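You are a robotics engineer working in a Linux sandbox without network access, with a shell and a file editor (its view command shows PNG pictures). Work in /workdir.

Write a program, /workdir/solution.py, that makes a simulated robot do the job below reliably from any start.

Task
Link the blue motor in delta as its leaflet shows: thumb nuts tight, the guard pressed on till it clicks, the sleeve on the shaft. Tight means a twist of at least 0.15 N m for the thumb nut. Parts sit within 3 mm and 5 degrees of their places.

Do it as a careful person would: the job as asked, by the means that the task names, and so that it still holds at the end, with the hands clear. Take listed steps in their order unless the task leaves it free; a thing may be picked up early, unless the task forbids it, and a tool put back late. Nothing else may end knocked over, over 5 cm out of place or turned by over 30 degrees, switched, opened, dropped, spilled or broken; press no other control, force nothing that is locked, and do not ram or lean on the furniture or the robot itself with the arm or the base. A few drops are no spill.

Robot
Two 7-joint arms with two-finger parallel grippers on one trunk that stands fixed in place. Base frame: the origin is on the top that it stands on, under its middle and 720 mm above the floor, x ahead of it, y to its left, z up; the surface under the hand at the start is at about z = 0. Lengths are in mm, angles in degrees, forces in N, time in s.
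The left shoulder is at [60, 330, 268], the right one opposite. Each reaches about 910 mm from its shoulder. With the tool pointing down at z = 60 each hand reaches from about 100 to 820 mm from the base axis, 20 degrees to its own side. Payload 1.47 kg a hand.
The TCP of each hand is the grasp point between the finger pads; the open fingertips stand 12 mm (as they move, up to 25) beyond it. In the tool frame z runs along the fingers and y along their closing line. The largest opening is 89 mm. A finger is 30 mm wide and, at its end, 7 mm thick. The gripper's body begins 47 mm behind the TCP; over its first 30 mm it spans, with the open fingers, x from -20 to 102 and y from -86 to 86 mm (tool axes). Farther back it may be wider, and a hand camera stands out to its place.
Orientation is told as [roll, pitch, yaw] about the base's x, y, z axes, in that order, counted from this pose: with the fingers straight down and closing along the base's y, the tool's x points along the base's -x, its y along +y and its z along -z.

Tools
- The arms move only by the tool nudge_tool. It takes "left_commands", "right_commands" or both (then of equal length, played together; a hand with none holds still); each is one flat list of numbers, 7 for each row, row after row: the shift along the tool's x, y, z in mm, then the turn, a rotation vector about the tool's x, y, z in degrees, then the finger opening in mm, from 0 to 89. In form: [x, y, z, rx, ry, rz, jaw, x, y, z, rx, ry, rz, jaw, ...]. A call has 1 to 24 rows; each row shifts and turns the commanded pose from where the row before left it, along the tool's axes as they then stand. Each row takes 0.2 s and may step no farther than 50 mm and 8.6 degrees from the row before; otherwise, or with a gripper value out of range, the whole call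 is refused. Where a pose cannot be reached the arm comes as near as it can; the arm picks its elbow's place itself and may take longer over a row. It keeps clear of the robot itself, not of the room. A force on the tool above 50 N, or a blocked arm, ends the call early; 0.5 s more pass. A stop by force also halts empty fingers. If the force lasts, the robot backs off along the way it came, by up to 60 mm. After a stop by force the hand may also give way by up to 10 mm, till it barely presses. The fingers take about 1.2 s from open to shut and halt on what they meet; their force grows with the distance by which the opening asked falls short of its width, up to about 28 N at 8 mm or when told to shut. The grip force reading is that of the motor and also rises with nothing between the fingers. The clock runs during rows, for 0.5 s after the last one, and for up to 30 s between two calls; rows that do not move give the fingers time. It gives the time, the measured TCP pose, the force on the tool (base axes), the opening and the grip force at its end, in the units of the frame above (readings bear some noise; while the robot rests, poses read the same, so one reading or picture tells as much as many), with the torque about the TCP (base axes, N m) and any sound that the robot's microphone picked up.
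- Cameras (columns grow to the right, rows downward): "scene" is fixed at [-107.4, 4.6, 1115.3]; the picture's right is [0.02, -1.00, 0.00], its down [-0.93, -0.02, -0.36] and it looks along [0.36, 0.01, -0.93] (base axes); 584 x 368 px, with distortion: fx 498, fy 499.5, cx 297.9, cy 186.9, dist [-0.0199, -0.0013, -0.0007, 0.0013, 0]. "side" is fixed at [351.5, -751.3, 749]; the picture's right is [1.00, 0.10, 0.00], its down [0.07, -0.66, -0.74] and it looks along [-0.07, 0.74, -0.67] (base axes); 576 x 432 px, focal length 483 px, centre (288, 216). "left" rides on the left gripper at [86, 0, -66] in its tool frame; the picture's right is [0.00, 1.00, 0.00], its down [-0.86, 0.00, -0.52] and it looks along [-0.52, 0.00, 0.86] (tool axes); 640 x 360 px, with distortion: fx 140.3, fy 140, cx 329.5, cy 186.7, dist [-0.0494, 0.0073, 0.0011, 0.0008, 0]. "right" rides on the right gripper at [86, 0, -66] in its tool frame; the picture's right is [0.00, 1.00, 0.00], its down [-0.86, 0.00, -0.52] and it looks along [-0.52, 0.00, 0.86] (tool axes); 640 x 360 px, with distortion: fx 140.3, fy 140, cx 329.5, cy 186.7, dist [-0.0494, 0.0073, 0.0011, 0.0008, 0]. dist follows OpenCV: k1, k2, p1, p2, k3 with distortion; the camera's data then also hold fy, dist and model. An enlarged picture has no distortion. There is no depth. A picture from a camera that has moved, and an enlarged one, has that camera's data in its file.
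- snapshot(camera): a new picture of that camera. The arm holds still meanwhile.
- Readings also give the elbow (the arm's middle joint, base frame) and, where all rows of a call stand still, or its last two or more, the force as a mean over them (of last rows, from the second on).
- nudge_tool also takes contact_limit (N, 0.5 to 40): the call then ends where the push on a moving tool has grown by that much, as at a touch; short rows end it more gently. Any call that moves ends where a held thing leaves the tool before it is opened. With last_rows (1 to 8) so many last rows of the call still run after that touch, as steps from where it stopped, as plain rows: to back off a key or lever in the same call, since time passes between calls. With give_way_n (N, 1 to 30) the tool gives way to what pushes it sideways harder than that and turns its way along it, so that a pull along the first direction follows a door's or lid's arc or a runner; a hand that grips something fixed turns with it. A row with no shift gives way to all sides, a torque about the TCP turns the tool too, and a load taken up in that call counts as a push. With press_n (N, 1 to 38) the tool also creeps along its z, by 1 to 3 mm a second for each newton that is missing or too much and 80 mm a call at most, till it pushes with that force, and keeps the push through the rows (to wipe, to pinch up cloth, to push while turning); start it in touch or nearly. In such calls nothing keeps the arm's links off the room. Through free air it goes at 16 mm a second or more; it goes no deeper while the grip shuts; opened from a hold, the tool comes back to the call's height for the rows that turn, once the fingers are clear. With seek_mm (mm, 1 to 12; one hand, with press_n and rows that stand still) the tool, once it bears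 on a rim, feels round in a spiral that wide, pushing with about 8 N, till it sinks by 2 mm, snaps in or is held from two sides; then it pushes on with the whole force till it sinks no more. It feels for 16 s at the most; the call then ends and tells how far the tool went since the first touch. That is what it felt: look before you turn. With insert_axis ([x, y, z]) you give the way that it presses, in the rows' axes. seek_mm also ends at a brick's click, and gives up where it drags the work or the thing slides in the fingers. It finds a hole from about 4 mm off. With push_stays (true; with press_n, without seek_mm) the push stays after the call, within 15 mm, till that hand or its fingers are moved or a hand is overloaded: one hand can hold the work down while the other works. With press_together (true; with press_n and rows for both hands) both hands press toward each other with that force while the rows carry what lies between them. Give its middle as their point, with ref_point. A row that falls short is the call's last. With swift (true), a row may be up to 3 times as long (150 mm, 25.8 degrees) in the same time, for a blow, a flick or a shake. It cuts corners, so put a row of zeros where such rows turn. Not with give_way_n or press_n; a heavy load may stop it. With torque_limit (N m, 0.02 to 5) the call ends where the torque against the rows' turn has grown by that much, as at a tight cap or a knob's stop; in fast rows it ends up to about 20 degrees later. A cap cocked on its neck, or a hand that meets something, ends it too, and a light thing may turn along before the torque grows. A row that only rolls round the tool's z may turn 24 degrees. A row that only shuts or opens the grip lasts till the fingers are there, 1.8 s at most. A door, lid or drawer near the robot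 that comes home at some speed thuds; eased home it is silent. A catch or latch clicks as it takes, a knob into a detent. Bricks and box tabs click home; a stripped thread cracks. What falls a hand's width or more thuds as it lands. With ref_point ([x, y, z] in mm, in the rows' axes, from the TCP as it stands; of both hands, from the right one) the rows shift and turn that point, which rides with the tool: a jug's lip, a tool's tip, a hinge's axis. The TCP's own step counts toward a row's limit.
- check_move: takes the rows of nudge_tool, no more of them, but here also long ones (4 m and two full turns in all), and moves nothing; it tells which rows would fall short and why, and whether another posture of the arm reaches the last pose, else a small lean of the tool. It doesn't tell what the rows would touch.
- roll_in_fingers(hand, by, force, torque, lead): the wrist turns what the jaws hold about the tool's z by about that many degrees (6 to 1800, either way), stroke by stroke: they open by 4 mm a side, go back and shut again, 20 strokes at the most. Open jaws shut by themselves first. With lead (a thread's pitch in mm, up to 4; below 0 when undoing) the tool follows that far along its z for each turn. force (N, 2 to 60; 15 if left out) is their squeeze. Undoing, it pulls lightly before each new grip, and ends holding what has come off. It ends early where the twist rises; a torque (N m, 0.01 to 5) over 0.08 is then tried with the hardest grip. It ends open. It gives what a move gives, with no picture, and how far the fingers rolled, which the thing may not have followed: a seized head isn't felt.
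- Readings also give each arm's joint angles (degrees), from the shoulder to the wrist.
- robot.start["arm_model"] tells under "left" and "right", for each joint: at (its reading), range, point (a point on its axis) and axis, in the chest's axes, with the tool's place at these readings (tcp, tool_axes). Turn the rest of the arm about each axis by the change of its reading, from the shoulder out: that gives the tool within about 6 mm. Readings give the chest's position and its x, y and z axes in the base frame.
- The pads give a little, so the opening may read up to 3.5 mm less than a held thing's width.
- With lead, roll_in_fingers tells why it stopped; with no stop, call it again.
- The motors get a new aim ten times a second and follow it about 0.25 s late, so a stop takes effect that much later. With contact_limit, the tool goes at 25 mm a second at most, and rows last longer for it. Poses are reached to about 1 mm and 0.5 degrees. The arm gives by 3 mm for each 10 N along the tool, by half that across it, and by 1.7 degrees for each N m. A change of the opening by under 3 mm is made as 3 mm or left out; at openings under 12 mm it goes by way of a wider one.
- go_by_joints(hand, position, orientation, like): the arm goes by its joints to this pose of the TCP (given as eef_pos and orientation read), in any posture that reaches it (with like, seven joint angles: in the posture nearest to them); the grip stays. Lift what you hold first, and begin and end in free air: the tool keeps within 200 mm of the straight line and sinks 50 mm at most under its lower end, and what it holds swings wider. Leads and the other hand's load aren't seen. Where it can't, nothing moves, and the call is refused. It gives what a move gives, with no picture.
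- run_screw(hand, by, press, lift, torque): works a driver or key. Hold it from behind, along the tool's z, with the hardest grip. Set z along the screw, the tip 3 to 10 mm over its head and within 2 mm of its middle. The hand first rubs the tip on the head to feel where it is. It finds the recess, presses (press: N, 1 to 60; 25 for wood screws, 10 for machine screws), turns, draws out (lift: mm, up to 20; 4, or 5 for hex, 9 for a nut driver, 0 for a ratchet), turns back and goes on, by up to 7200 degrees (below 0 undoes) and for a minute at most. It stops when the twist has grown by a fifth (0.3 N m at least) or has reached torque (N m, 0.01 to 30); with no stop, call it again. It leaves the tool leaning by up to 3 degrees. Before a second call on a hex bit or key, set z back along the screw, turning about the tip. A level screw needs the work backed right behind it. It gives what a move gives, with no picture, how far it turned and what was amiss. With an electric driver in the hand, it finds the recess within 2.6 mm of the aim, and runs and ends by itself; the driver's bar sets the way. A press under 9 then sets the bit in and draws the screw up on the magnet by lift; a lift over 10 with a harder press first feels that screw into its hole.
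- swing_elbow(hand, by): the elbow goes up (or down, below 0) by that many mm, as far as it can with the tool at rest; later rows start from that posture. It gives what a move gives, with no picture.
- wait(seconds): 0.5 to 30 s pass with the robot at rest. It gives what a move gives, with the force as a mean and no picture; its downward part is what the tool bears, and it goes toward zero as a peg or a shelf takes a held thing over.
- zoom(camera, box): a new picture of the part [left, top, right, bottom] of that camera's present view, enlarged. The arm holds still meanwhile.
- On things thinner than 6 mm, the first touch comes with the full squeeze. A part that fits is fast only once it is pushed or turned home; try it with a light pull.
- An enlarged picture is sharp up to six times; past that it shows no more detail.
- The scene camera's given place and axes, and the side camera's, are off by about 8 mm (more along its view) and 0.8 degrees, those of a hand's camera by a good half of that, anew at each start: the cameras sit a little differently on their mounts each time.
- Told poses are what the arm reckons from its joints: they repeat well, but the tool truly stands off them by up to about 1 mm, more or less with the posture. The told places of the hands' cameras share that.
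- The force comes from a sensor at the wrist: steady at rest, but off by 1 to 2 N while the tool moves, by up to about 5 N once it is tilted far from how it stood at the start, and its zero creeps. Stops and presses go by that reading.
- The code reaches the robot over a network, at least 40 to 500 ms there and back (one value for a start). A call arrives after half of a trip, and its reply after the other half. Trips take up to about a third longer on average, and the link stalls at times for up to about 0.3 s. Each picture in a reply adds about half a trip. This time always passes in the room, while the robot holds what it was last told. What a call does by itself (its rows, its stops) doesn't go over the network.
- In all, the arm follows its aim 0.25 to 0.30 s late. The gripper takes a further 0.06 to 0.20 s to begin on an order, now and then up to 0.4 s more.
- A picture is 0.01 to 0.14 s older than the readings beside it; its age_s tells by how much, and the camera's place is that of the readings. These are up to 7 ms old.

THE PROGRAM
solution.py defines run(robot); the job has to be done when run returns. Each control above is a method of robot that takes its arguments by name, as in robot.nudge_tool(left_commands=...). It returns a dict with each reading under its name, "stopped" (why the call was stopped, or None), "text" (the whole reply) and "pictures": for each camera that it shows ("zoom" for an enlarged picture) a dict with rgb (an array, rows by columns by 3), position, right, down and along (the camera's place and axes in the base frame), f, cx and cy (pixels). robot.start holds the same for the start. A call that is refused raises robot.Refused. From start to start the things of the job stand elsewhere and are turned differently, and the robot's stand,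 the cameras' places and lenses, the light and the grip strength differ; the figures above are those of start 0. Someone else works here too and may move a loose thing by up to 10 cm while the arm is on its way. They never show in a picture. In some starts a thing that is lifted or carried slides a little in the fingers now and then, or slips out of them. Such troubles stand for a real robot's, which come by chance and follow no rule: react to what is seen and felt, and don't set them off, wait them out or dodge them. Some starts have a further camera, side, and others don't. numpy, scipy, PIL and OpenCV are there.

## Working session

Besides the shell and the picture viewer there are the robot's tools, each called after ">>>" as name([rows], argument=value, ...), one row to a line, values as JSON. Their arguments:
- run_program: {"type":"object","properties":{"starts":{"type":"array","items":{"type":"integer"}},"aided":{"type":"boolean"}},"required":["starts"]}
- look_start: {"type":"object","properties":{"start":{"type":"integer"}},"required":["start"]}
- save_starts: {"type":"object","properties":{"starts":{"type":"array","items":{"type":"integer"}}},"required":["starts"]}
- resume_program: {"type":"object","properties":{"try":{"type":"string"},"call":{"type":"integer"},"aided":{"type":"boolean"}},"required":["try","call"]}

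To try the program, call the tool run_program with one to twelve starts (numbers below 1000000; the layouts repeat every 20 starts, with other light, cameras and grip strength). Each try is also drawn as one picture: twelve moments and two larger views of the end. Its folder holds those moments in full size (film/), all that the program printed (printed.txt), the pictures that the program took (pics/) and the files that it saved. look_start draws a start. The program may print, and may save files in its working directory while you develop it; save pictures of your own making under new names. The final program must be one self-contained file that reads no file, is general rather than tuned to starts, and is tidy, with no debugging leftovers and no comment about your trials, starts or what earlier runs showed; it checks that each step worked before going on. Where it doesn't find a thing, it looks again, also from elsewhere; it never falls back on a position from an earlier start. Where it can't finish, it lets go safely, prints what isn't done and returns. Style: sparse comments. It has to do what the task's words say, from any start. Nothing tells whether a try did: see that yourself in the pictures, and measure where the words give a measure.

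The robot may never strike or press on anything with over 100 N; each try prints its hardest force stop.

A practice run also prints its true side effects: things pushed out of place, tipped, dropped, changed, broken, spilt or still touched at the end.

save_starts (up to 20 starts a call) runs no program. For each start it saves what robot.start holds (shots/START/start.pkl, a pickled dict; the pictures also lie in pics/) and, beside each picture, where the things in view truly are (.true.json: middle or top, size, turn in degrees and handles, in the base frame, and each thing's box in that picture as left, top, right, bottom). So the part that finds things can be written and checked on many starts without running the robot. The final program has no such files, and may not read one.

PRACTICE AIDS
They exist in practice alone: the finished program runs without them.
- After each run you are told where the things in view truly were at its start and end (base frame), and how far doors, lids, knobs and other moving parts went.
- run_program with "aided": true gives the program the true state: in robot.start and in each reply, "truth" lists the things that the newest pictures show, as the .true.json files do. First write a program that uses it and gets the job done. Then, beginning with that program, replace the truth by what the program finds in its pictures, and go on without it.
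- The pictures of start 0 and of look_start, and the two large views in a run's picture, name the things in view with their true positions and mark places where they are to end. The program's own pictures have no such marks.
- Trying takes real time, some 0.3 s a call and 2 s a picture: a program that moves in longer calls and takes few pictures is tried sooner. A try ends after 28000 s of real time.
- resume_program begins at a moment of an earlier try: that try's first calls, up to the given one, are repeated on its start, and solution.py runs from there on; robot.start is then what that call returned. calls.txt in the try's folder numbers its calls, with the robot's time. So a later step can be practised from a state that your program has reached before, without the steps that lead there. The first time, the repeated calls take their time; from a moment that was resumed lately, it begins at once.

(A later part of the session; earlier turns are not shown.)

>>> run_program(starts=[8,10,14,2,3,16,13], aided=true)

```text
start 8: the program ran to its end; ended at 366 s after 297 calls; force stops 0; side effects: none; picture: runs/031_start8/film.png
truly, at the start (base frame, mm): blue strap link middle [254.0, 360.0, 15.0], turned -169.0 degrees; blue strap link middle [217.0, 229.0, 15.0], turned 7.0 degrees; blue strap link middle [196.0, 285.0, 15.0], turned -90.0 degrees; shaft sleeve middle [196.0, -263.0, 21.0], turned 88.0 degrees; thumb nut middle [371.0, -353.0, 21.0], turned -43.0 degrees; thumb nut middle [288.0, -399.0, 10.0], turned -9.0 degrees; thumb nut middle [241.0, -395.0, 10.0], turned -2.0 degrees; thumb nut middle [293.0, -165.0, 21.0], turned 144.0 degrees; thumb nut middle [325.0, -331.0, 21.0], turned -91.0 degrees; thumb nut middle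 [279.0, -249.0, 21.0], turned -70.0 degrees; clear guard middle [310.0, 235.0, 39.0], turned -90.0 degrees; blue motor middle [253.0, 2.0, 89.0], turned -90.0 degrees; motor leaflet middle [516.0, 22.0, 133.0], turned -86.0 degrees; motor kit board middle [258.0, 0.0, 7.0], turned -90.0 degrees
truly, at the end (base frame, mm): blue strap link middle [254.0, 360.0, 15.0], turned -169.0 degrees; blue strap link middle [217.0, 229.0, 15.0], turned 7.0 degrees; blue strap link middle [196.0, 285.0, 15.0], turned -90.0 degrees; shaft sleeve middle [196.0, -263.0, 21.0], turned 80.0 degrees; thumb nut middle [371.0, -353.0, 21.0], turned -43.0 degrees; thumb nut middle [273.0, 10.0, 174.0], turned -158.0 degrees; thumb nut middle [241.0, -395.0, 10.0], turned -2.0 degrees; thumb nut middle [293.0, -165.0, 21.0], turned 144.0 degrees; thumb nut middle [325.0, -331.0, 21.0], turned -91.0 degrees; thumb nut middle [279.0, -249.0, 21.0], turned -70.0 degrees; clear guard middle [310.0, 235.0, 39.0], turned -90.0 degrees
case 8 recovered True
Not done: link 1, link 2, link 3, thumb nut 1, thumb nut 2, thumb nut 3, thumb nut 4, thumb nut 5, thumb nut 6, guard, shaft sleeve

start 10: the program ran to its end; ended at 372 s after 275 calls; force stops 0; side effects: none; picture: runs/031_start10/film.png
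truly, at the start (base frame, mm): blue strap link middle [217.0, 231.0, 15.0], turned -73.0 degrees; blue strap link middle [142.0, 111.0, 15.0], turned 166.0 degrees; blue strap link middle [196.0, 285.0, 15.0], turned -90.0 degrees; shaft sleeve middle [196.0, -263.0, 21.0], turned 88.0 degrees; thumb nut middle [227.0, -158.0, 21.0], turned 113.0 degrees; thumb nut middle [226.0, -381.0, 12.0], turned -142.0 degrees; thumb nut middle [180.0, -149.0, 21.0], turned -179.0 degrees; thumb nut middle [350.0, 43.0, 21.0], turned -54.0 degrees; thumb nut middle [302.0, -314.0, 21.0], turned 88.0 degrees; thumb nut middle [408.0, -390.0, 10.0], turned 45.0 degrees; clear guard middle [317.0, 282.0, 39.0], turned -93.0 degrees; motor leaflet middle [527.0, -26.0, 133.0], turned -90.0 degrees; blue motor middle [253.0, 2.0, 89.0], turned -90.0 degrees; motor kit board middle [258.0, 0.0, 7.0], turned -90.0 degrees
truly, at the end (base frame, mm): blue strap link middle [217.0, 231.0, 15.0], turned -73.0 degrees; blue strap link middle [142.0, 111.0, 15.0], turned 166.0 degrees; blue strap link middle [196.0, 285.0, 15.0], turned -90.0 degrees; shaft sleeve middle [196.0, -263.0, 21.0], turned 78.0 degrees; thumb nut middle [227.0, -158.0, 21.0], turned 113.0 degrees; thumb nut middle [226.0, -381.0, 12.0], turned -142.0 degrees; thumb nut middle [180.0, -149.0, 21.0], turned -179.0 degrees; thumb nut middle [350.0, 43.0, 21.0], turned -54.0 degrees; thumb nut middle [302.0, -314.0, 21.0], turned 88.0 degrees; thumb nut middle [273.0, 10.0, 174.0], turned 157.0 degrees; clear guard middle [317.0, 282.0, 39.0], turned -93.0 degrees
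case 10 recovered True
Not done: link 1, link 2, link 3, thumb nut 1, thumb nut 2, thumb nut 3, thumb nut 4, thumb nut 5, thumb nut 6, guard, shaft sleeve

start 14: the program ran to its end; ended at 390 s after 240 calls; force stops 0; side effects: none; picture: runs/031_start14/film.png
truly, at the start (base frame, mm): blue strap link middle [361.0, -43.0, 15.0], turned 112.0 degrees; blue strap link middle [316.0, 173.0, 14.0], turned 1.0 degrees; blue strap link middle [303.0, 109.0, 15.0], turned -112.0 degrees; shaft sleeve middle [296.0, -462.0, 21.0], turned 87.0 degrees; thumb nut middle [333.0, -424.0, 21.0], turned 163.0 degrees; thumb nut middle [458.0, -490.0, 21.0], turned -13.0 degrees; thumb nut middle [255.0, -273.0, 21.0], turned -153.0 degrees; thumb nut middle [511.0, -152.0, 10.0], turned -73.0 degrees; thumb nut middle [256.0, -350.0, 21.0], turned 93.0 degrees; thumb nut middle [329.0, -568.0, 21.0], turned 98.0 degrees; clear guard middle [437.0, 122.0, 39.0], turned 138.0 degrees; blue motor middle [353.0, -198.0, 89.0], turned -90.0 degrees; motor kit board middle [358.0, -200.0, 7.0], turned -90.0 degrees
truly, at the end (base frame, mm): blue strap link middle [361.0, -43.0, 15.0], turned 112.0 degrees; blue strap link middle [316.0, 173.0, 14.0], turned 1.0 degrees; blue strap link middle [303.0, 109.0, 15.0], turned -112.0 degrees; shaft sleeve middle [296.0, -462.0, 21.0], turned 71.0 degrees; thumb nut middle [333.0, -424.0, 21.0], turned 163.0 degrees; thumb nut middle [458.0, -490.0, 21.0], turned -13.0 degrees; thumb nut middle [255.0, -273.0, 21.0], turned -153.0 degrees; thumb nut middle [373.0, -190.0, 174.0], turned -142.0 degrees; thumb nut middle [256.0, -350.0, 21.0], turned 93.0 degrees; thumb nut middle [329.0, -568.0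, 21.0], turned 98.0 degrees; clear guard middle [437.0, 122.0, 39.0], turned 138.0 degrees
case 14 recovered True
Not done: link 1, link 2, link 3, thumb nut 1, thumb nut 2, thumb nut 3, thumb nut 4, thumb nut 5, thumb nut 6, guard, shaft sleeve

start 2: the program ran to its end; ended at 240 s after 208 calls; force stops 0; side effects: none; picture: runs/031_start2/film.png
truly, at the start (base frame, mm): blue strap link middle [235.0, -44.0, 15.0], turned 118.0 degrees; blue strap link middle [373.0, 278.0, 15.0], turned -96.0 degrees; blue strap link middle [296.0, 235.0, 15.0], turned -90.0 degrees; shaft sleeve middle [296.0, -312.0, 21.0], turned 86.0 degrees; thumb nut middle [250.0, -113.0, 21.0], turned 12.0 degrees; thumb nut middle [581.0, -289.0, 10.0], turned 53.0 degrees; thumb nut middle [419.0, -318.0, 21.0], turned 95.0 degrees; thumb nut middle [465.0, -65.0, 21.0], turned 155.0 degrees; thumb nut middle [374.0, -288.0, 21.0], turned 103.0 degrees; thumb nut middle [480.0, -397.0, 21.0], turned -16.0 degrees; clear guard middle [410.0, 185.0, 39.0], turned -90.0 degrees; blue motor middle [353.0, -48.0, 89.0], turned -90.0 degrees; spares board middle [422.0, -300.0, 705.0], turned -90.0 degrees; links middle [430.0, -222.0, 717.0], turned 0.0 degrees; motor leaflet middle [621.0, -7.0, 133.0], turned -87.0 degrees; motor kit board middle [358.0, -50.0, 7.0], turned -90.0 degrees
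truly, at the end (base frame, mm): blue strap link middle [235.0, -44.0, 15.0], turned 118.0 degrees; blue strap link middle [373.0, 278.0, 15.0], turned -96.0 degrees; blue strap link middle [296.0, 235.0, 15.0], turned -90.0 degrees; shaft sleeve middle [296.0, -312.0, 21.0], turned 80.0 degrees; thumb nut middle [250.0, -113.0, 21.0], turned 12.0 degrees; thumb nut middle [373.0, -40.0, 174.0], turned -23.0 degrees; thumb nut middle [419.0, -318.0, 21.0], turned 95.0 degrees; thumb nut middle [465.0, -65.0, 21.0], turned 155.0 degrees; thumb nut middle [374.0, -288.0, 21.0], turned 103.0 degrees; thumb nut middle [480.0, -397.0, 21.0], turned -16.0 degrees; clear guard middle [410.0, 185.0, 39.0], turned -90.0 degrees
case 2 recovered True
Not done: link 1, link 2, link 3, thumb nut 1, thumb nut 2, thumb nut 3, thumb nut 4, thumb nut 5, thumb nut 6, guard, shaft sleeve

start 3: the program ran to its end; ended at 515 s after 452 calls; force stops 0; side effects: none; picture: runs/031_start3/film.png
truly, at the start (base frame, mm): blue strap link middle [237.0, 131.0, 15.0], turned -6.0 degrees; blue strap link middle [246.0, 40.0, 15.0], turned 17.0 degrees; blue strap link middle [296.0, 285.0, 15.0], turned -90.0 degrees; shaft sleeve middle [296.0, -263.0, 21.0], turned 87.0 degrees; thumb nut middle [249.0, -103.0, 21.0], turned 144.0 degrees; thumb nut middle [379.0, -212.0, 21.0], turned -14.0 degrees; thumb nut middle [445.0, -282.0, 21.0], turned -21.0 degrees; thumb nut middle [453.0, 113.0, 21.0], turned -28.0 degrees; thumb nut middle [324.0, -337.0, 21.0], turned -10.0 degrees; thumb nut middle [354.0, -427.0, 10.0], turned 68.0 degrees; clear guard middle [410.0, 235.0, 39.0], turned -90.0 degrees; blue motor middle [353.0, 2.0, 89.0], turned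 -90.0 degrees; spares board middle [422.0, -250.0, 705.0], turned -90.0 degrees; motor kit board middle [358.0, 0.0, 7.0], turned -90.0 degrees; links middle [430.0, -172.0, 717.0], turned 0.0 degrees; motor leaflet middle [626.0, -82.0, 133.0], turned -91.0 degrees
truly, at the end (base frame, mm): blue strap link middle [237.0, 131.0, 15.0], turned -6.0 degrees; blue strap link middle [246.0, 40.0, 15.0], turned 17.0 degrees; blue strap link middle [296.0, 285.0, 15.0], turned -90.0 degrees; shaft sleeve middle [296.0, -263.0, 21.0], turned 84.0 degrees; thumb nut middle [249.0, -103.0, 21.0], turned 144.0 degrees; thumb nut middle [379.0, -212.0, 21.0], turned -14.0 degrees; thumb nut middle [445.0, -282.0, 21.0], turned -21.0 degrees; thumb nut middle [453.0, 113.0, 21.0], turned -28.0 degrees; thumb nut middle [324.0, -337.0, 21.0], turned -10.0 degrees; thumb nut middle [373.0, 10.0, 174.0], turned -68.0 degrees; clear guard middle [410.0, 235.0, 39.0], turned -90.0 degrees
case 3 recovered True
Not done: link 1, link 2, link 3, thumb nut 1, thumb nut 2, thumb nut 3, thumb nut 4, thumb nut 5, thumb nut 6, guard, shaft sleeve

start 16: the program ran to its end; ended at 404 s after 318 calls; force stops 0; side effects: none; picture: runs/031_start16/film.png
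truly, at the start (base frame, mm): blue strap link middle [144.0, 81.0, 15.0], turned 17.0 degrees; blue strap link middle [200.0, 193.0, 15.0], turned -149.0 degrees; blue strap link middle [199.0, 272.0, 15.0], turned 101.0 degrees; shaft sleeve middle [196.0, -263.0, 21.0], turned 87.0 degrees; thumb nut middle [115.0, -89.0, 12.0], turned 145.0 degrees; thumb nut middle [306.0, -271.0, 21.0], turned 149.0 degrees; thumb nut middle [419.0, -358.0, 10.0], turned 81.0 degrees; thumb nut middle [356.0, 65.0, 21.0], turned 17.0 degrees; thumb nut middle [354.0, -233.0, 21.0], turned 162.0 degrees; thumb nut middle [182.0, -169.0, 21.0], turned -97.0 degrees; clear guard middle [364.0, 317.0, 39.0], turned 43.0 degrees; blue motor middle [253.0, 2.0, 89.0], turned -90.0 degrees; motor leaflet middle [516.0, -1.0, 133.0], turned -91.0 degrees; motor kit board middle [258.0, 0.0, 7.0], turned -90.0 degrees; spares board middle [322.0, -250.0, 705.0], turned -90.0 degrees; links middle [330.0, -172.0, 717.0], turned 0.0 degrees
truly, at the end (base frame, mm): blue strap link middle [144.0, 81.0, 15.0], turned 17.0 degrees; blue strap link middle [200.0, 193.0, 15.0], turned -149.0 degrees; blue strap link middle [199.0, 272.0, 15.0], turned 101.0 degrees; shaft sleeve middle [196.0, -263.0, 21.0], turned 75.0 degrees; thumb nut middle [115.0, -89.0, 12.0], turned 145.0 degrees; thumb nut middle [306.0, -271.0, 21.0], turned 149.0 degrees; thumb nut middle [273.0, 10.0, 174.0], turned -38.0 degrees; thumb nut middle [356.0, 65.0, 21.0], turned 17.0 degrees; thumb nut middle [354.0, -233.0, 21.0], turned 162.0 degrees; thumb nut middle [182.0, -169.0, 21.0], turned -97.0 degrees; clear guard middle [364.0, 317.0, 39.0], turned 43.0 degrees
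case 16 recovered True
Not done: link 1, link 2, link 3, thumb nut 1, thumb nut 2, thumb nut 3, thumb nut 4, thumb nut 5, thumb nut 6, guard, shaft sleeve

start 13: the program ran to its end; ended at 407 s after 338 calls; force stops 0; side effects: none; picture: runs/031_start13/film.png
truly, at the start (base frame, mm): blue strap link middle [140.0, 215.0, 15.0], turned 4.0 degrees; blue strap link middle [196.0, 335.0, 15.0], turned -90.0 degrees; blue strap link middle [184.0, 407.0, 15.0], turned -166.0 degrees; shaft sleeve middle [196.0, -163.0, 21.0], turned 88.0 degrees; thumb nut middle [138.0, 52.0, 21.0], turned -101.0 degrees; thumb nut middle [226.0, -93.0, 21.0], turned 159.0 degrees; thumb nut middle [342.0, -254.0, 21.0], turned -138.0 degrees; thumb nut middle [360.0, 36.0, 21.0], turned 79.0 degrees; thumb nut middle [100.0, -69.0, 10.0], turned 96.0 degrees; thumb nut middle [386.0, -231.0, 21.0], turned -16.0 degrees; clear guard middle [322.0, 346.0, 39.0], turned 73.0 degrees; motor leaflet middle [513.0, 138.0, 133.0], turned -91.0 degrees; blue motor middle [253.0, 102.0, 89.0], turned -90.0 degrees; links middle [330.0, -72.0, 717.0], turned 0.0 degrees; spares board middle [322.0, -150.0, 705.0], turned -90.0 degrees; motor kit board middle [258.0, 100.0, 7.0], turned -90.0 degrees
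truly, at the end (base frame, mm): blue strap link middle [140.0, 215.0, 15.0], turned 4.0 degrees; blue strap link middle [196.0, 335.0, 15.0], turned -90.0 degrees; blue strap link middle [184.0, 407.0, 15.0], turned -166.0 degrees; shaft sleeve middle [196.0, -163.0, 21.0], turned 79.0 degrees; thumb nut middle [138.0, 52.0, 21.0], turned -101.0 degrees; thumb nut middle [226.0, -93.0, 21.0], turned 159.0 degrees; thumb nut middle [342.0, -254.0, 21.0], turned -138.0 degrees; thumb nut middle [360.0, 36.0, 21.0], turned 79.0 degrees; thumb nut middle [273.0, 110.0, 174.0], turned 130.0 degrees; thumb nut middle [386.0, -231.0, 21.0], turned -16.0 degrees; clear guard middle [322.0, 346.0, 39.0], turned 73.0 degrees
case 13 recovered True
Not done: link 1, link 2, link 3, thumb nut 1, thumb nut 2, thumb nut 3, thumb nut 4, thumb nut 5, thumb nut 6, guard, shaft sleeve
```

```bash
cd /workdir; ls; ls runs | tail -20; for k in 8 10 14 2 3 16 13; do echo "--- $k"; grep -n "CASE\|BACK\|PUSHED\|TRUTH\|WARN\|=====\|^pick" runs/031_start$k/log.txt | cut -c1-220; done
```

```text
__pycache__
dev
pics
runs
shots
solution.py
src
src_bak_0030
src_bak_025
src_bak_028
src_bak_029
src_bak_2119
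src_bak_2300
start0
029_start213
029_start214
029_start215
029_start216
029_start218
030_start10
030_start13
030_start14
030_start16
030_start2
030_start3
030_start8
030_start9
031_start10
031_start13
031_start14
031_start16
031_start2
031_start3
031_start8
--- 8
123:CASE 8 (-38, -135)
134:pick right nut hold 0 [ 284.9 -417.1   27.7] z[ 0.13  0.84 -0.53] x80.9
141:pick -> True
142:BACK 0
174:PUSHED True 0 45 0
196:TRUTH [([371.0, -353.0, 21.0], 0), ([288.0, -399.0, 10.0], 90), ([241.0, -395.0, 10.0], 90), ([293.0, -165.0, 21.0], 0), ([325.0, -331.0, 21.0], 0), ([279.0, -249.0, 21.0], 0)]
197:attempt ======== link 1 t=229.9 real=386 cpu=80
278:pick right nut hold 0 [ 285.1 -417.    27.7] z[ 0.13  0.84 -0.53] x80.9
285:pick -> True
--- 10
119:CASE 10 (-112, 10)
128:pick right nut hold 0 [ 413.1 -394.5   29.5] z[ 0.  0. -1.] x-44.6
135:pick -> True
136:BACK 10
147:PUSHED False 12 62 -60
177:TRUTH [([227.0, -158.0, 21.0], 0), ([226.0, -381.0, 12.0], 0), ([180.0, -149.0, 21.0], 0), ([350.0, 43.0, 21.0], 0), ([302.0, -314.0, 21.0], 0), ([132.0, 20.0, 19.0], 90)]
178:attempt ======== link 1 t=194.5 real=384 cpu=95
206:pick left nut hold 1 [123.9  18.4  41.2] z[-0.04 -0.39 -0.92] x-139.6
213:pick -> True
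235:attempt ======== link 1 t=329.1 real=639 cpu=165
245:pick left nut hold 0 [490.2 333.3  27.7] z[ 0.01 -0.85 -0.53] x-89.5
252:pick -> True
--- 14
105:CASE 14 (112, -30)
122:pick right nut hold 22 [ 506.5 -152.2   29.8] z[ 0.31  0.01 -0.95] x1.4
129:pick -> True
130:BACK 0
140:PUSHED False 12 62 -60
149:TRUTH [([333.0, -424.0, 21.0], 0), ([458.0, -490.0, 21.0], 0), ([255.0, -273.0, 21.0], 0), ([464.0, -219.0, 19.0], 90), ([256.0, -350.0, 21.0], 0), ([329.0, -568.0, 21.0], 0)]
150:attempt ======== link 1 t=235.5 real=338 cpu=66
160:pick right nut hold 0 [ 469.8 -222.1   39.2] z[-0.09  0.06 -0.99] x-34.0
167:pick -> True
184:attempt ======== link 1 t=317.2 real=579 cpu=141
195:pick right nut hold 0 [ 425.4 -398.3   37.6] z[ 0.6   0.6  -0.53] x45.4
202:pick -> True
--- 2
106:CASE 2 (35, -135)
116:pick right nut hold 0 [ 588.8 -295.4   29.3] z[-0. -0. -1.] x-36.4
123:pick -> True
124:BACK 10
141:PUSHED True 0 45 30
153:TRUTH [([250.0, -113.0, 21.0], 0), ([389.0, -180.0, 19.0], 90), ([419.0, -318.0, 21.0], 0), ([465.0, -65.0, 21.0], 0), ([374.0, -288.0, 21.0], 0), ([480.0, -397.0, 21.0], 0)]
154:attempt ======== link 1 t=191.8 real=310 cpu=67
163:pick right nut hold 0 [ 402.7 -192.    36.6] z[-0.61  0.59 -0.53] x136.3
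170:pick -> True
--- 3
198:CASE 3 (-30, 165)
235:pick right nut hold 0 [ 371.5 -433.2   27.9] z[-0.79  0.31 -0.53] x158.5
242:pick -> True
243:BACK 0
276:PUSHED True 0 45 0
288:TRUTH [([249.0, -103.0, 21.0], 0), ([379.0, -212.0, 21.0], 0), ([445.0, -282.0, 21.0], 0), ([453.0, 113.0, 21.0], 0), ([324.0, -337.0, 21.0], 0), ([355.0, -429.0, 10.0], 90)]
289:attempt ======== link 1 t=314.9 real=556 cpu=133
454:pick right nut hold 0 [ 371.8 -434.7   27.9] z[-0.8   0.28 -0.53] x160.5
461:pick -> True
--- 16
109:CASE 16 (-142, -170)
118:pick right nut hold 0 [ 424.5 -359.4   29.7] z[-0. -0. -1.] x-9.0
125:pick -> True
126:BACK 0
148:PUSHED True 0 30 0
166:TRUTH [([115.0, -89.0, 12.0], 0), ([306.0, -271.0, 21.0], 0), ([419.0, -358.0, 10.0], 90), ([356.0, 65.0, 21.0], 0), ([354.0, -233.0, 21.0], 0), ([182.0, -169.0, 21.0], 0)]
167:attempt ======== link 1 t=201.8 real=317 cpu=68
235:pick right nut hold 0 [ 424.9 -359.2   29.7] z[ 0.  0. -1.] x-8.7
242:pick -> True
263:attempt ======== link 1 t=354.6 real=661 cpu=176
276:pick right nut hold 0 [ 437.4 -353.    27.2] z[ 0.01  0.85 -0.53] x89.3
283:pick -> True
--- 13
149:CASE 13 (100, -85)
159:pick right nut hold 0 [102.7 -68.6  30.1] z[-0.21 -0.02 -0.98] x6.2
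166:pick -> True
167:BACK 70
175:PUSHED False 12 62 -60
189:TRUTH [([138.0, 52.0, 21.0], 0), ([226.0, -93.0, 21.0], 0), ([342.0, -254.0, 21.0], 0), ([360.0, 36.0, 21.0], 0), ([100.0, -68.0, 10.0], 90), ([386.0, -231.0, 21.0], 0)]
190:attempt ======== link 1 t=215.1 real=317 cpu=69
239:pick right nut hold 0 [103.2 -67.6  30.1] z[-0.21 -0.02 -0.98] x5.2
246:pick -> True
268:attempt ======== link 1 t=339.7 real=653 cpu=182
288:pick right nut hold 0 [ 297.6 -122.9   38.5] z[ 0.59 -0.52 -0.61] x-51.5
295:pick -> True
```

```bash
cd /workdir; wc -l src/*; cat dev/build.sh; cat src/t_wedge.py; cat src/harness.py; cat src/t_full.py
```

```text
    86 src/a_geom.py
    74 src/b_view.py
   417 src/c_fit.py
   269 src/d_arm.py
   331 src/e_room.py
   330 src/f_bench.py
   409 src/g_job.py
   101 src/harness.py
    27 src/t_collect.py
     1 src/t_full.py
    33 src/t_geo.py
     6 src/t_quick.py
    24 src/t_reach.py
    24 src/t_refuse.py
    12 src/t_sleeve.py
    45 src/t_wedge.py
  2189 total
#!/bin/bash
# build.sh [test file]: joins the parts; with a test file the harness is added
cd /workdir
cat src/[a-g]_*.py > /tmp/joined.py
if [ -n "$1" ]; then cat /tmp/joined.py src/harness.py src/$1 > solution.py; else cp /tmp/joined.py solution.py; fi
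cp /tmp/joined.py dev/sol.py
python3 -m py_compile solution.py

CASES = {8: ((-38, -135), Y, 36), 9: ((25, -150), Y, 45), 10: ((-112, 10), X, 24), 14: ((112, -30), -X, 24),
         2: ((35, -135), Y, 36), 3: ((-30, 165), -Y, 36), 16: ((-142, -170), -Y, 75), 13: ((100, -85), -X, 40)}
def _work(job):
    job.get_ready()
    job.search(collections.Counter(kind for _, kind, _ in STEPS), LOOKOUTS[2:6])
    k = min(CASES, key=lambda k: norm(np.array(LAYOUT[k]) - [*job.motor[:2, 3], *max((p.centre[:2] for p in job.parts if p.kind == 'nut'), key=lambda c: c[0])]))
    loc, way, push = CASES[k]; say('CASE', k, loc)
    seat = shift(20, 0, 0)
    job.search({'nut': 6}, LOOKOUTS[6:])
    for _ in range(4):
        arm = job.fetch([p for p in job.parts if p.kind == 'nut' and 60 < p.tilt < 120], seat)
        if arm: break
    keep = RELEASES['nut']; RELEASES['nut'] = {90: (1, 8)}
    for back in (0, 10, 20, 35, 50, 70):
        spot = apply(job.motor, (*loc, BOARD)) - back * way; spot[2] = job.floors(spot + 10 * Z)[-(k == 16)]
        job.free_spots = lambda arm: [spot]
        if job.lay_outs(arm, seat): break
    push += back; say('BACK', back)
    job.put_down(arm, seat); del job.free_spots; RELEASES['nut'] = keep
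    part = job.parts.pop(); room = job.room(); done = False
    for less, lean, yaw, arm in itertools.product((0, 6, 12), (45, 55, 30, 62), (0, 30, -30, 60, -60), job.nearest_arms(spot)):
        tool = pointing_down(part.centre, heading(-way) + yaw) @ turn(Y, -lean) @ shift(z=-25)
        tool[2, 3] += spot[2] + 4 - apply(tool, finger_points(0))[:, 2].min()
        start, end = frame(-36 * way) @ tool, frame((push - 18 - less) * way) @ tool
        hover = frame(60 * unit(Z - tool[:3, 2])) @ start
        arm.jaw = 0
        if room.passage([hover, start, end], 0) + room.strain(arm, end) < np.inf and job.go(arm, hover, [start, end]):
            arm.touch(start, step=5); arm.touch(end, 3); arm.move(start, step=10); arm.leave(hover); done = True; break
    say('PUSHED', done, less, lean, yaw)
    known = [p.centre for p in job.parts if p.kind == 'nut']
    notice = job.notice
    def masked(*a):
        notice(*a)
        for p in job.parts:
            if p.kind == 'nut' and any(norm(p.centre - c) < 15 for c in known): p.failures = 9
    job.notice = masked; job.wanted = {'nut', 'guard'}
    for p in job.parts: p.failures = 9
    job.look_from(loc)
    say('TRUTH', [(t['centre'], t['tilt']) for t in job.robot.truth if t['name'] == 'thumb nut'])
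    job.finish_part = lambda arm, seat: (arm.grip(27), setattr(arm, 'grasp', None), arm.leave(shift(z=50) @ arm.aim), True)[-1]
    print('case', k, 'recovered', any(job.attempt('nut', seat) for _ in range(20)))
LAYOUT = {8: (253, 10, 371, -353), 9: (253, -40, 419, 55), 10: (253, 10, 408, -390), 14: (353, -190, 511, -152), 2: (353, -40, 581, -289),
          3: (353, 10, 453, 113), 16: (253, 10, 419, -358), 13: (253, 110, 386, -231)}
Job.work = _work


# ======================= development harness =======================
import pickle, time, traceback, zlib
LOGF = open('log.txt', 'w')
np.set_printoptions(precision=2, suppress=True, linewidth=200)
T0 = time.time()
def say(*a): print(*a, file=LOGF, flush=True)
SHOTS = []; POSTURES = []
class Spy:
    def __init__(s, r): s._r = r; s.start = r.start; s.Refused = r.Refused; s.n = 0; s.truth = r.start.get('truth'); s.t = r.start.get('time_s'); s.last = r.start
    def __getattr__(s, name):
        f = getattr(s._r, name)
        def call(**k):
            try: out = f(**k)
            except s._r.Refused as e:
                say('REFUSED', name, str(e)[:200]); raise
            s.n += 1; s.truth = out.get('truth', s.truth); s.t = out.get('time_s', s.t)
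            if name == 'check_move':
                if any('fall short' in q and out[q] for q in out): say(f'  #{s.n} check', out['text'][:260].replace('\n', ' | '))
            elif name in ('zoom', 'snapshot'): s.pic = out
            else:
                s.last = out
                h = 'left' if 'left_commands' in k or k.get('hand') == 'left' else 'right'
                opts = {a: (' '.join(f'{v:.0f}' for v in b) if a == 'like' else b) for a, b in k.items() if not a.endswith('commands') and a not in ('insert_axis', 'position', 'orientation', 'hand')}
                extra = {q: (v[:110] if isinstance(v, str) else v) for q, v in out.items() if v is not None and not q.startswith(('left_', 'right_', 'chest', 'time_s', 'truth', 'pictures', 'text', 'stopped in', 'head pan', 'left joints', 'right joints', 'stops so far'))}
                say(f'  #{s.n} t={s.t} {h[0]} n={len(k.get(h+"_commands", []))//7}', out[h+'_eef_pos'], out[h+'_orientation'], 'F', out[h+'_force'], 'Tz', out[h+'_ft_torque'][2], 'o', out[h+'_opening'], 'q', ' '.join(f'{v:.0f}' for v in out[h+'_joint angles']), 'ez', round(out[h+'_elbow'][2]), opts or '', extra or '', ('L', out['left_eef_pos'], out['left_force']) if h == 'right' and k.get('press_n') == 38 else '')
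                POSTURES.append((s.n, s.t, h, out['left_joint angles'], out['right_joint angles']))
            return out
        return call
_zoom = Arm.zoom
TAG = []
JOB = []
def _spy_zoom(self, point, span):
    v = _zoom(self, point, span); p = dict(self.robot.pic['pictures']['zoom'])
    p['jpg'] = cv2.imencode('.jpg', np.asarray(p.pop('rgb'))[..., ::-1], [cv2.IMWRITE_JPEG_QUALITY, 97, cv2.IMWRITE_JPEG_SAMPLING_FACTOR, cv2.IMWRITE_JPEG_SAMPLING_FACTOR_444])[1]
    SHOTS.append(dict(n=self.robot.n, arm=self.name, pic=p, tool=v.tool, mount=self.mount, white=self.white, jaw=self.opening, point=np.array(point), span=span, truth=self.robot.truth, tag=TAG[-1] if TAG else '', motor=JOB[0].motor, done=len(STEPS) - len(JOB[0].steps), held=(self.grasp.kind, self.grasp.held) if self.grasp else None, fits=[]))
    v.shot = SHOTS[-1]
    return v
Arm.zoom = _spy_zoom
def dump(): pickle.dump(SHOTS, open('shots.pkl', 'wb')); pickle.dump(POSTURES, open('postures.pkl', 'wb'))
def P(p): return f'{p[:3,3].round(1)} z{p[:3,2].round(2)} x{heading(p[:3,0]):.1f}'
def spy(cls, name, before=None, after=None):
    f = getattr(cls, name)
    def g(self, *a, **k):
        TAG.append(name)
        if before: say(name, before(self, *a, **k))
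        try: r = f(self, *a, **k)
        finally: TAG.pop()
        if after: say(name, '->', after(self, r, *a, **k))
        return r
    setattr(cls, name, g)
LAST = [0]
_track = track
def track(model, pose, view, *a, **k):
    r = _track(model, pose, view, *a, **k); LAST[0] = round(float(r[1]), 2)
    if hasattr(view, 'shot'): view.shot['fits'].append((next((n for n, m in [*MODELS.items(), ('shaft', SHAFT)] if m is model), 'assembly'), *r))
    return r
def _examined(s, r, kind, view, point, guess=None):
    view.shot['fits'].append((kind, *r))
    return f'#{view.shot["n"]} {kind} {middle(kind, r[0]).round(1)} tilt {angle(r[0][:3,2], Z):.0f} x{heading(r[0][:3,0]):.0f} merit {r[1]:.2f}'
spy(Bench, 'calibrate', None, lambda s, r, arm, place: f'{r} {arm.name} {P(s.motor)} mount {(arm.mount-MOUNT)[:3,3]} white {arm.white}')
spy(Bench, 'find_leaflet', None, lambda s, r: f'{P(s.leaflet[1])} {s.leaflet[0] is STAND}')
spy(Bench, 'look_from', lambda s, l, arms=None: l, lambda s, r, *a: ' '.join(f'{p.kind}{p.centre.round().astype(int).tolist()}' for p in s.parts))
spy(Bench, 'examine', None, _examined)
spy(Bench, 'notice')
spy(Job, 'lay_on', None, lambda s, r, arm, p, way, back: f'touch at {(arm.pose-r)[:3,3]@way:.1f}')
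spy(Job, 'push_home', None, lambda s, r, arm, seat: f'{r or "WARN"} {P(s.motor)} sleeve {P(inv(s.motor @ seat) @ SHOTS[-1]["fits"][-1][1]) if SHOTS[-1]["fits"] else 0}')
spy(Bench, 'recheck', None, lambda s, r, *a: r or 'WARN gone')
spy(Bench, 'sight_motor', None, lambda s, r, arm: f'#{s.robot.n} {r or "WARN"} {P(s.motor)} {LAST[0]}')
spy(Bench, 'sight_held', lambda s, arm: P(arm.grasp.held), lambda s, r, arm: f'#{s.robot.n} {r or "WARN lost"} {P(arm.grasp.held)} {LAST[0]}')
spy(Job, 'sight_shaft', None, lambda s, r, arm: f'#{s.robot.n} {P(s.motor)} {LAST[0]}')
spy(Job, 'attempt', lambda s, kind, seat: f'======== {s.steps[0][0]} t={s.robot.t} real={time.time()-T0:.0f} cpu={time.process_time():.0f}', lambda s, r, *a: r)
spy(Job, 'pick', lambda s, g: f'{g.arm.name} {g.kind} hold {HOLDS[g.kind].index(g.hold)} {P(g.tool)}', lambda s, r, g: r or 'WARN')
spy(Job, 'put_down', lambda s, *a: '', lambda s, r, *a: P(s.parts[-1].pose))
spy(Job, 'shove', lambda s, p: f'WARN {p.kind} {p.centre}')
spy(Job, 'look_for_dropped', lambda s, *a: 'WARN')
spy(Job, 'line_up', None, lambda s, r, *a: r is not None and P(r))
spy(Job, 'insert', None, lambda s, r, arm, tool, seat, tries: f'{r or "WARN"} off {(arm.pose-tool)[:3,3]} load {arm.force-arm.rest}')
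spy(Job, 'finish_part', None, lambda s, r, arm, seat: r or 'WARN')
spy(Job, 'link_lies_at', None, lambda s, r, place, arm: f'#{s.robot.n} {r} ' + ' | '.join(f'{P(inv(place) @ f[1])} {f[2]:.2f}' for f in SHOTS[-1]['fits']))
spy(Bench, 'look_again', lambda s, p: f'WARN {p.kind} {p.centre}')
spy(Job, 'approach', None, lambda s, r, *a: r is not None or 'WARN no grasp')
spy(Job, 'tighten_left_nut', None, lambda s, r, *a: f'#{s.robot.n} {r} {LAST[0]}')
spy(Arm, 'pulls_free', None, lambda s, r, *a: r or 'WARN fast')
_travel = Bench.travel
def _spy_travel(self, arm, goal, then=()):
    r = _travel(self, arm, goal, then)
    if not r: say('travel NO', arm.name, P(goal))
    return r
Bench.travel = _spy_travel
spy(Job, 'tighten', None, lambda s, r, *a: r or 'WARN')
_init = Job.__init__
def _spy_init(self, robot): JOB[:] = [self]; _init(self, robot)
Job.__init__ = _spy_init
_run = run
def run(robot):
    try: _run(Spy(robot))
    except Exception: say(traceback.format_exc()); raise
    finally:
        say(f'END real={time.time()-T0:.0f} cpu={time.process_time():.0f}'); dump()
```

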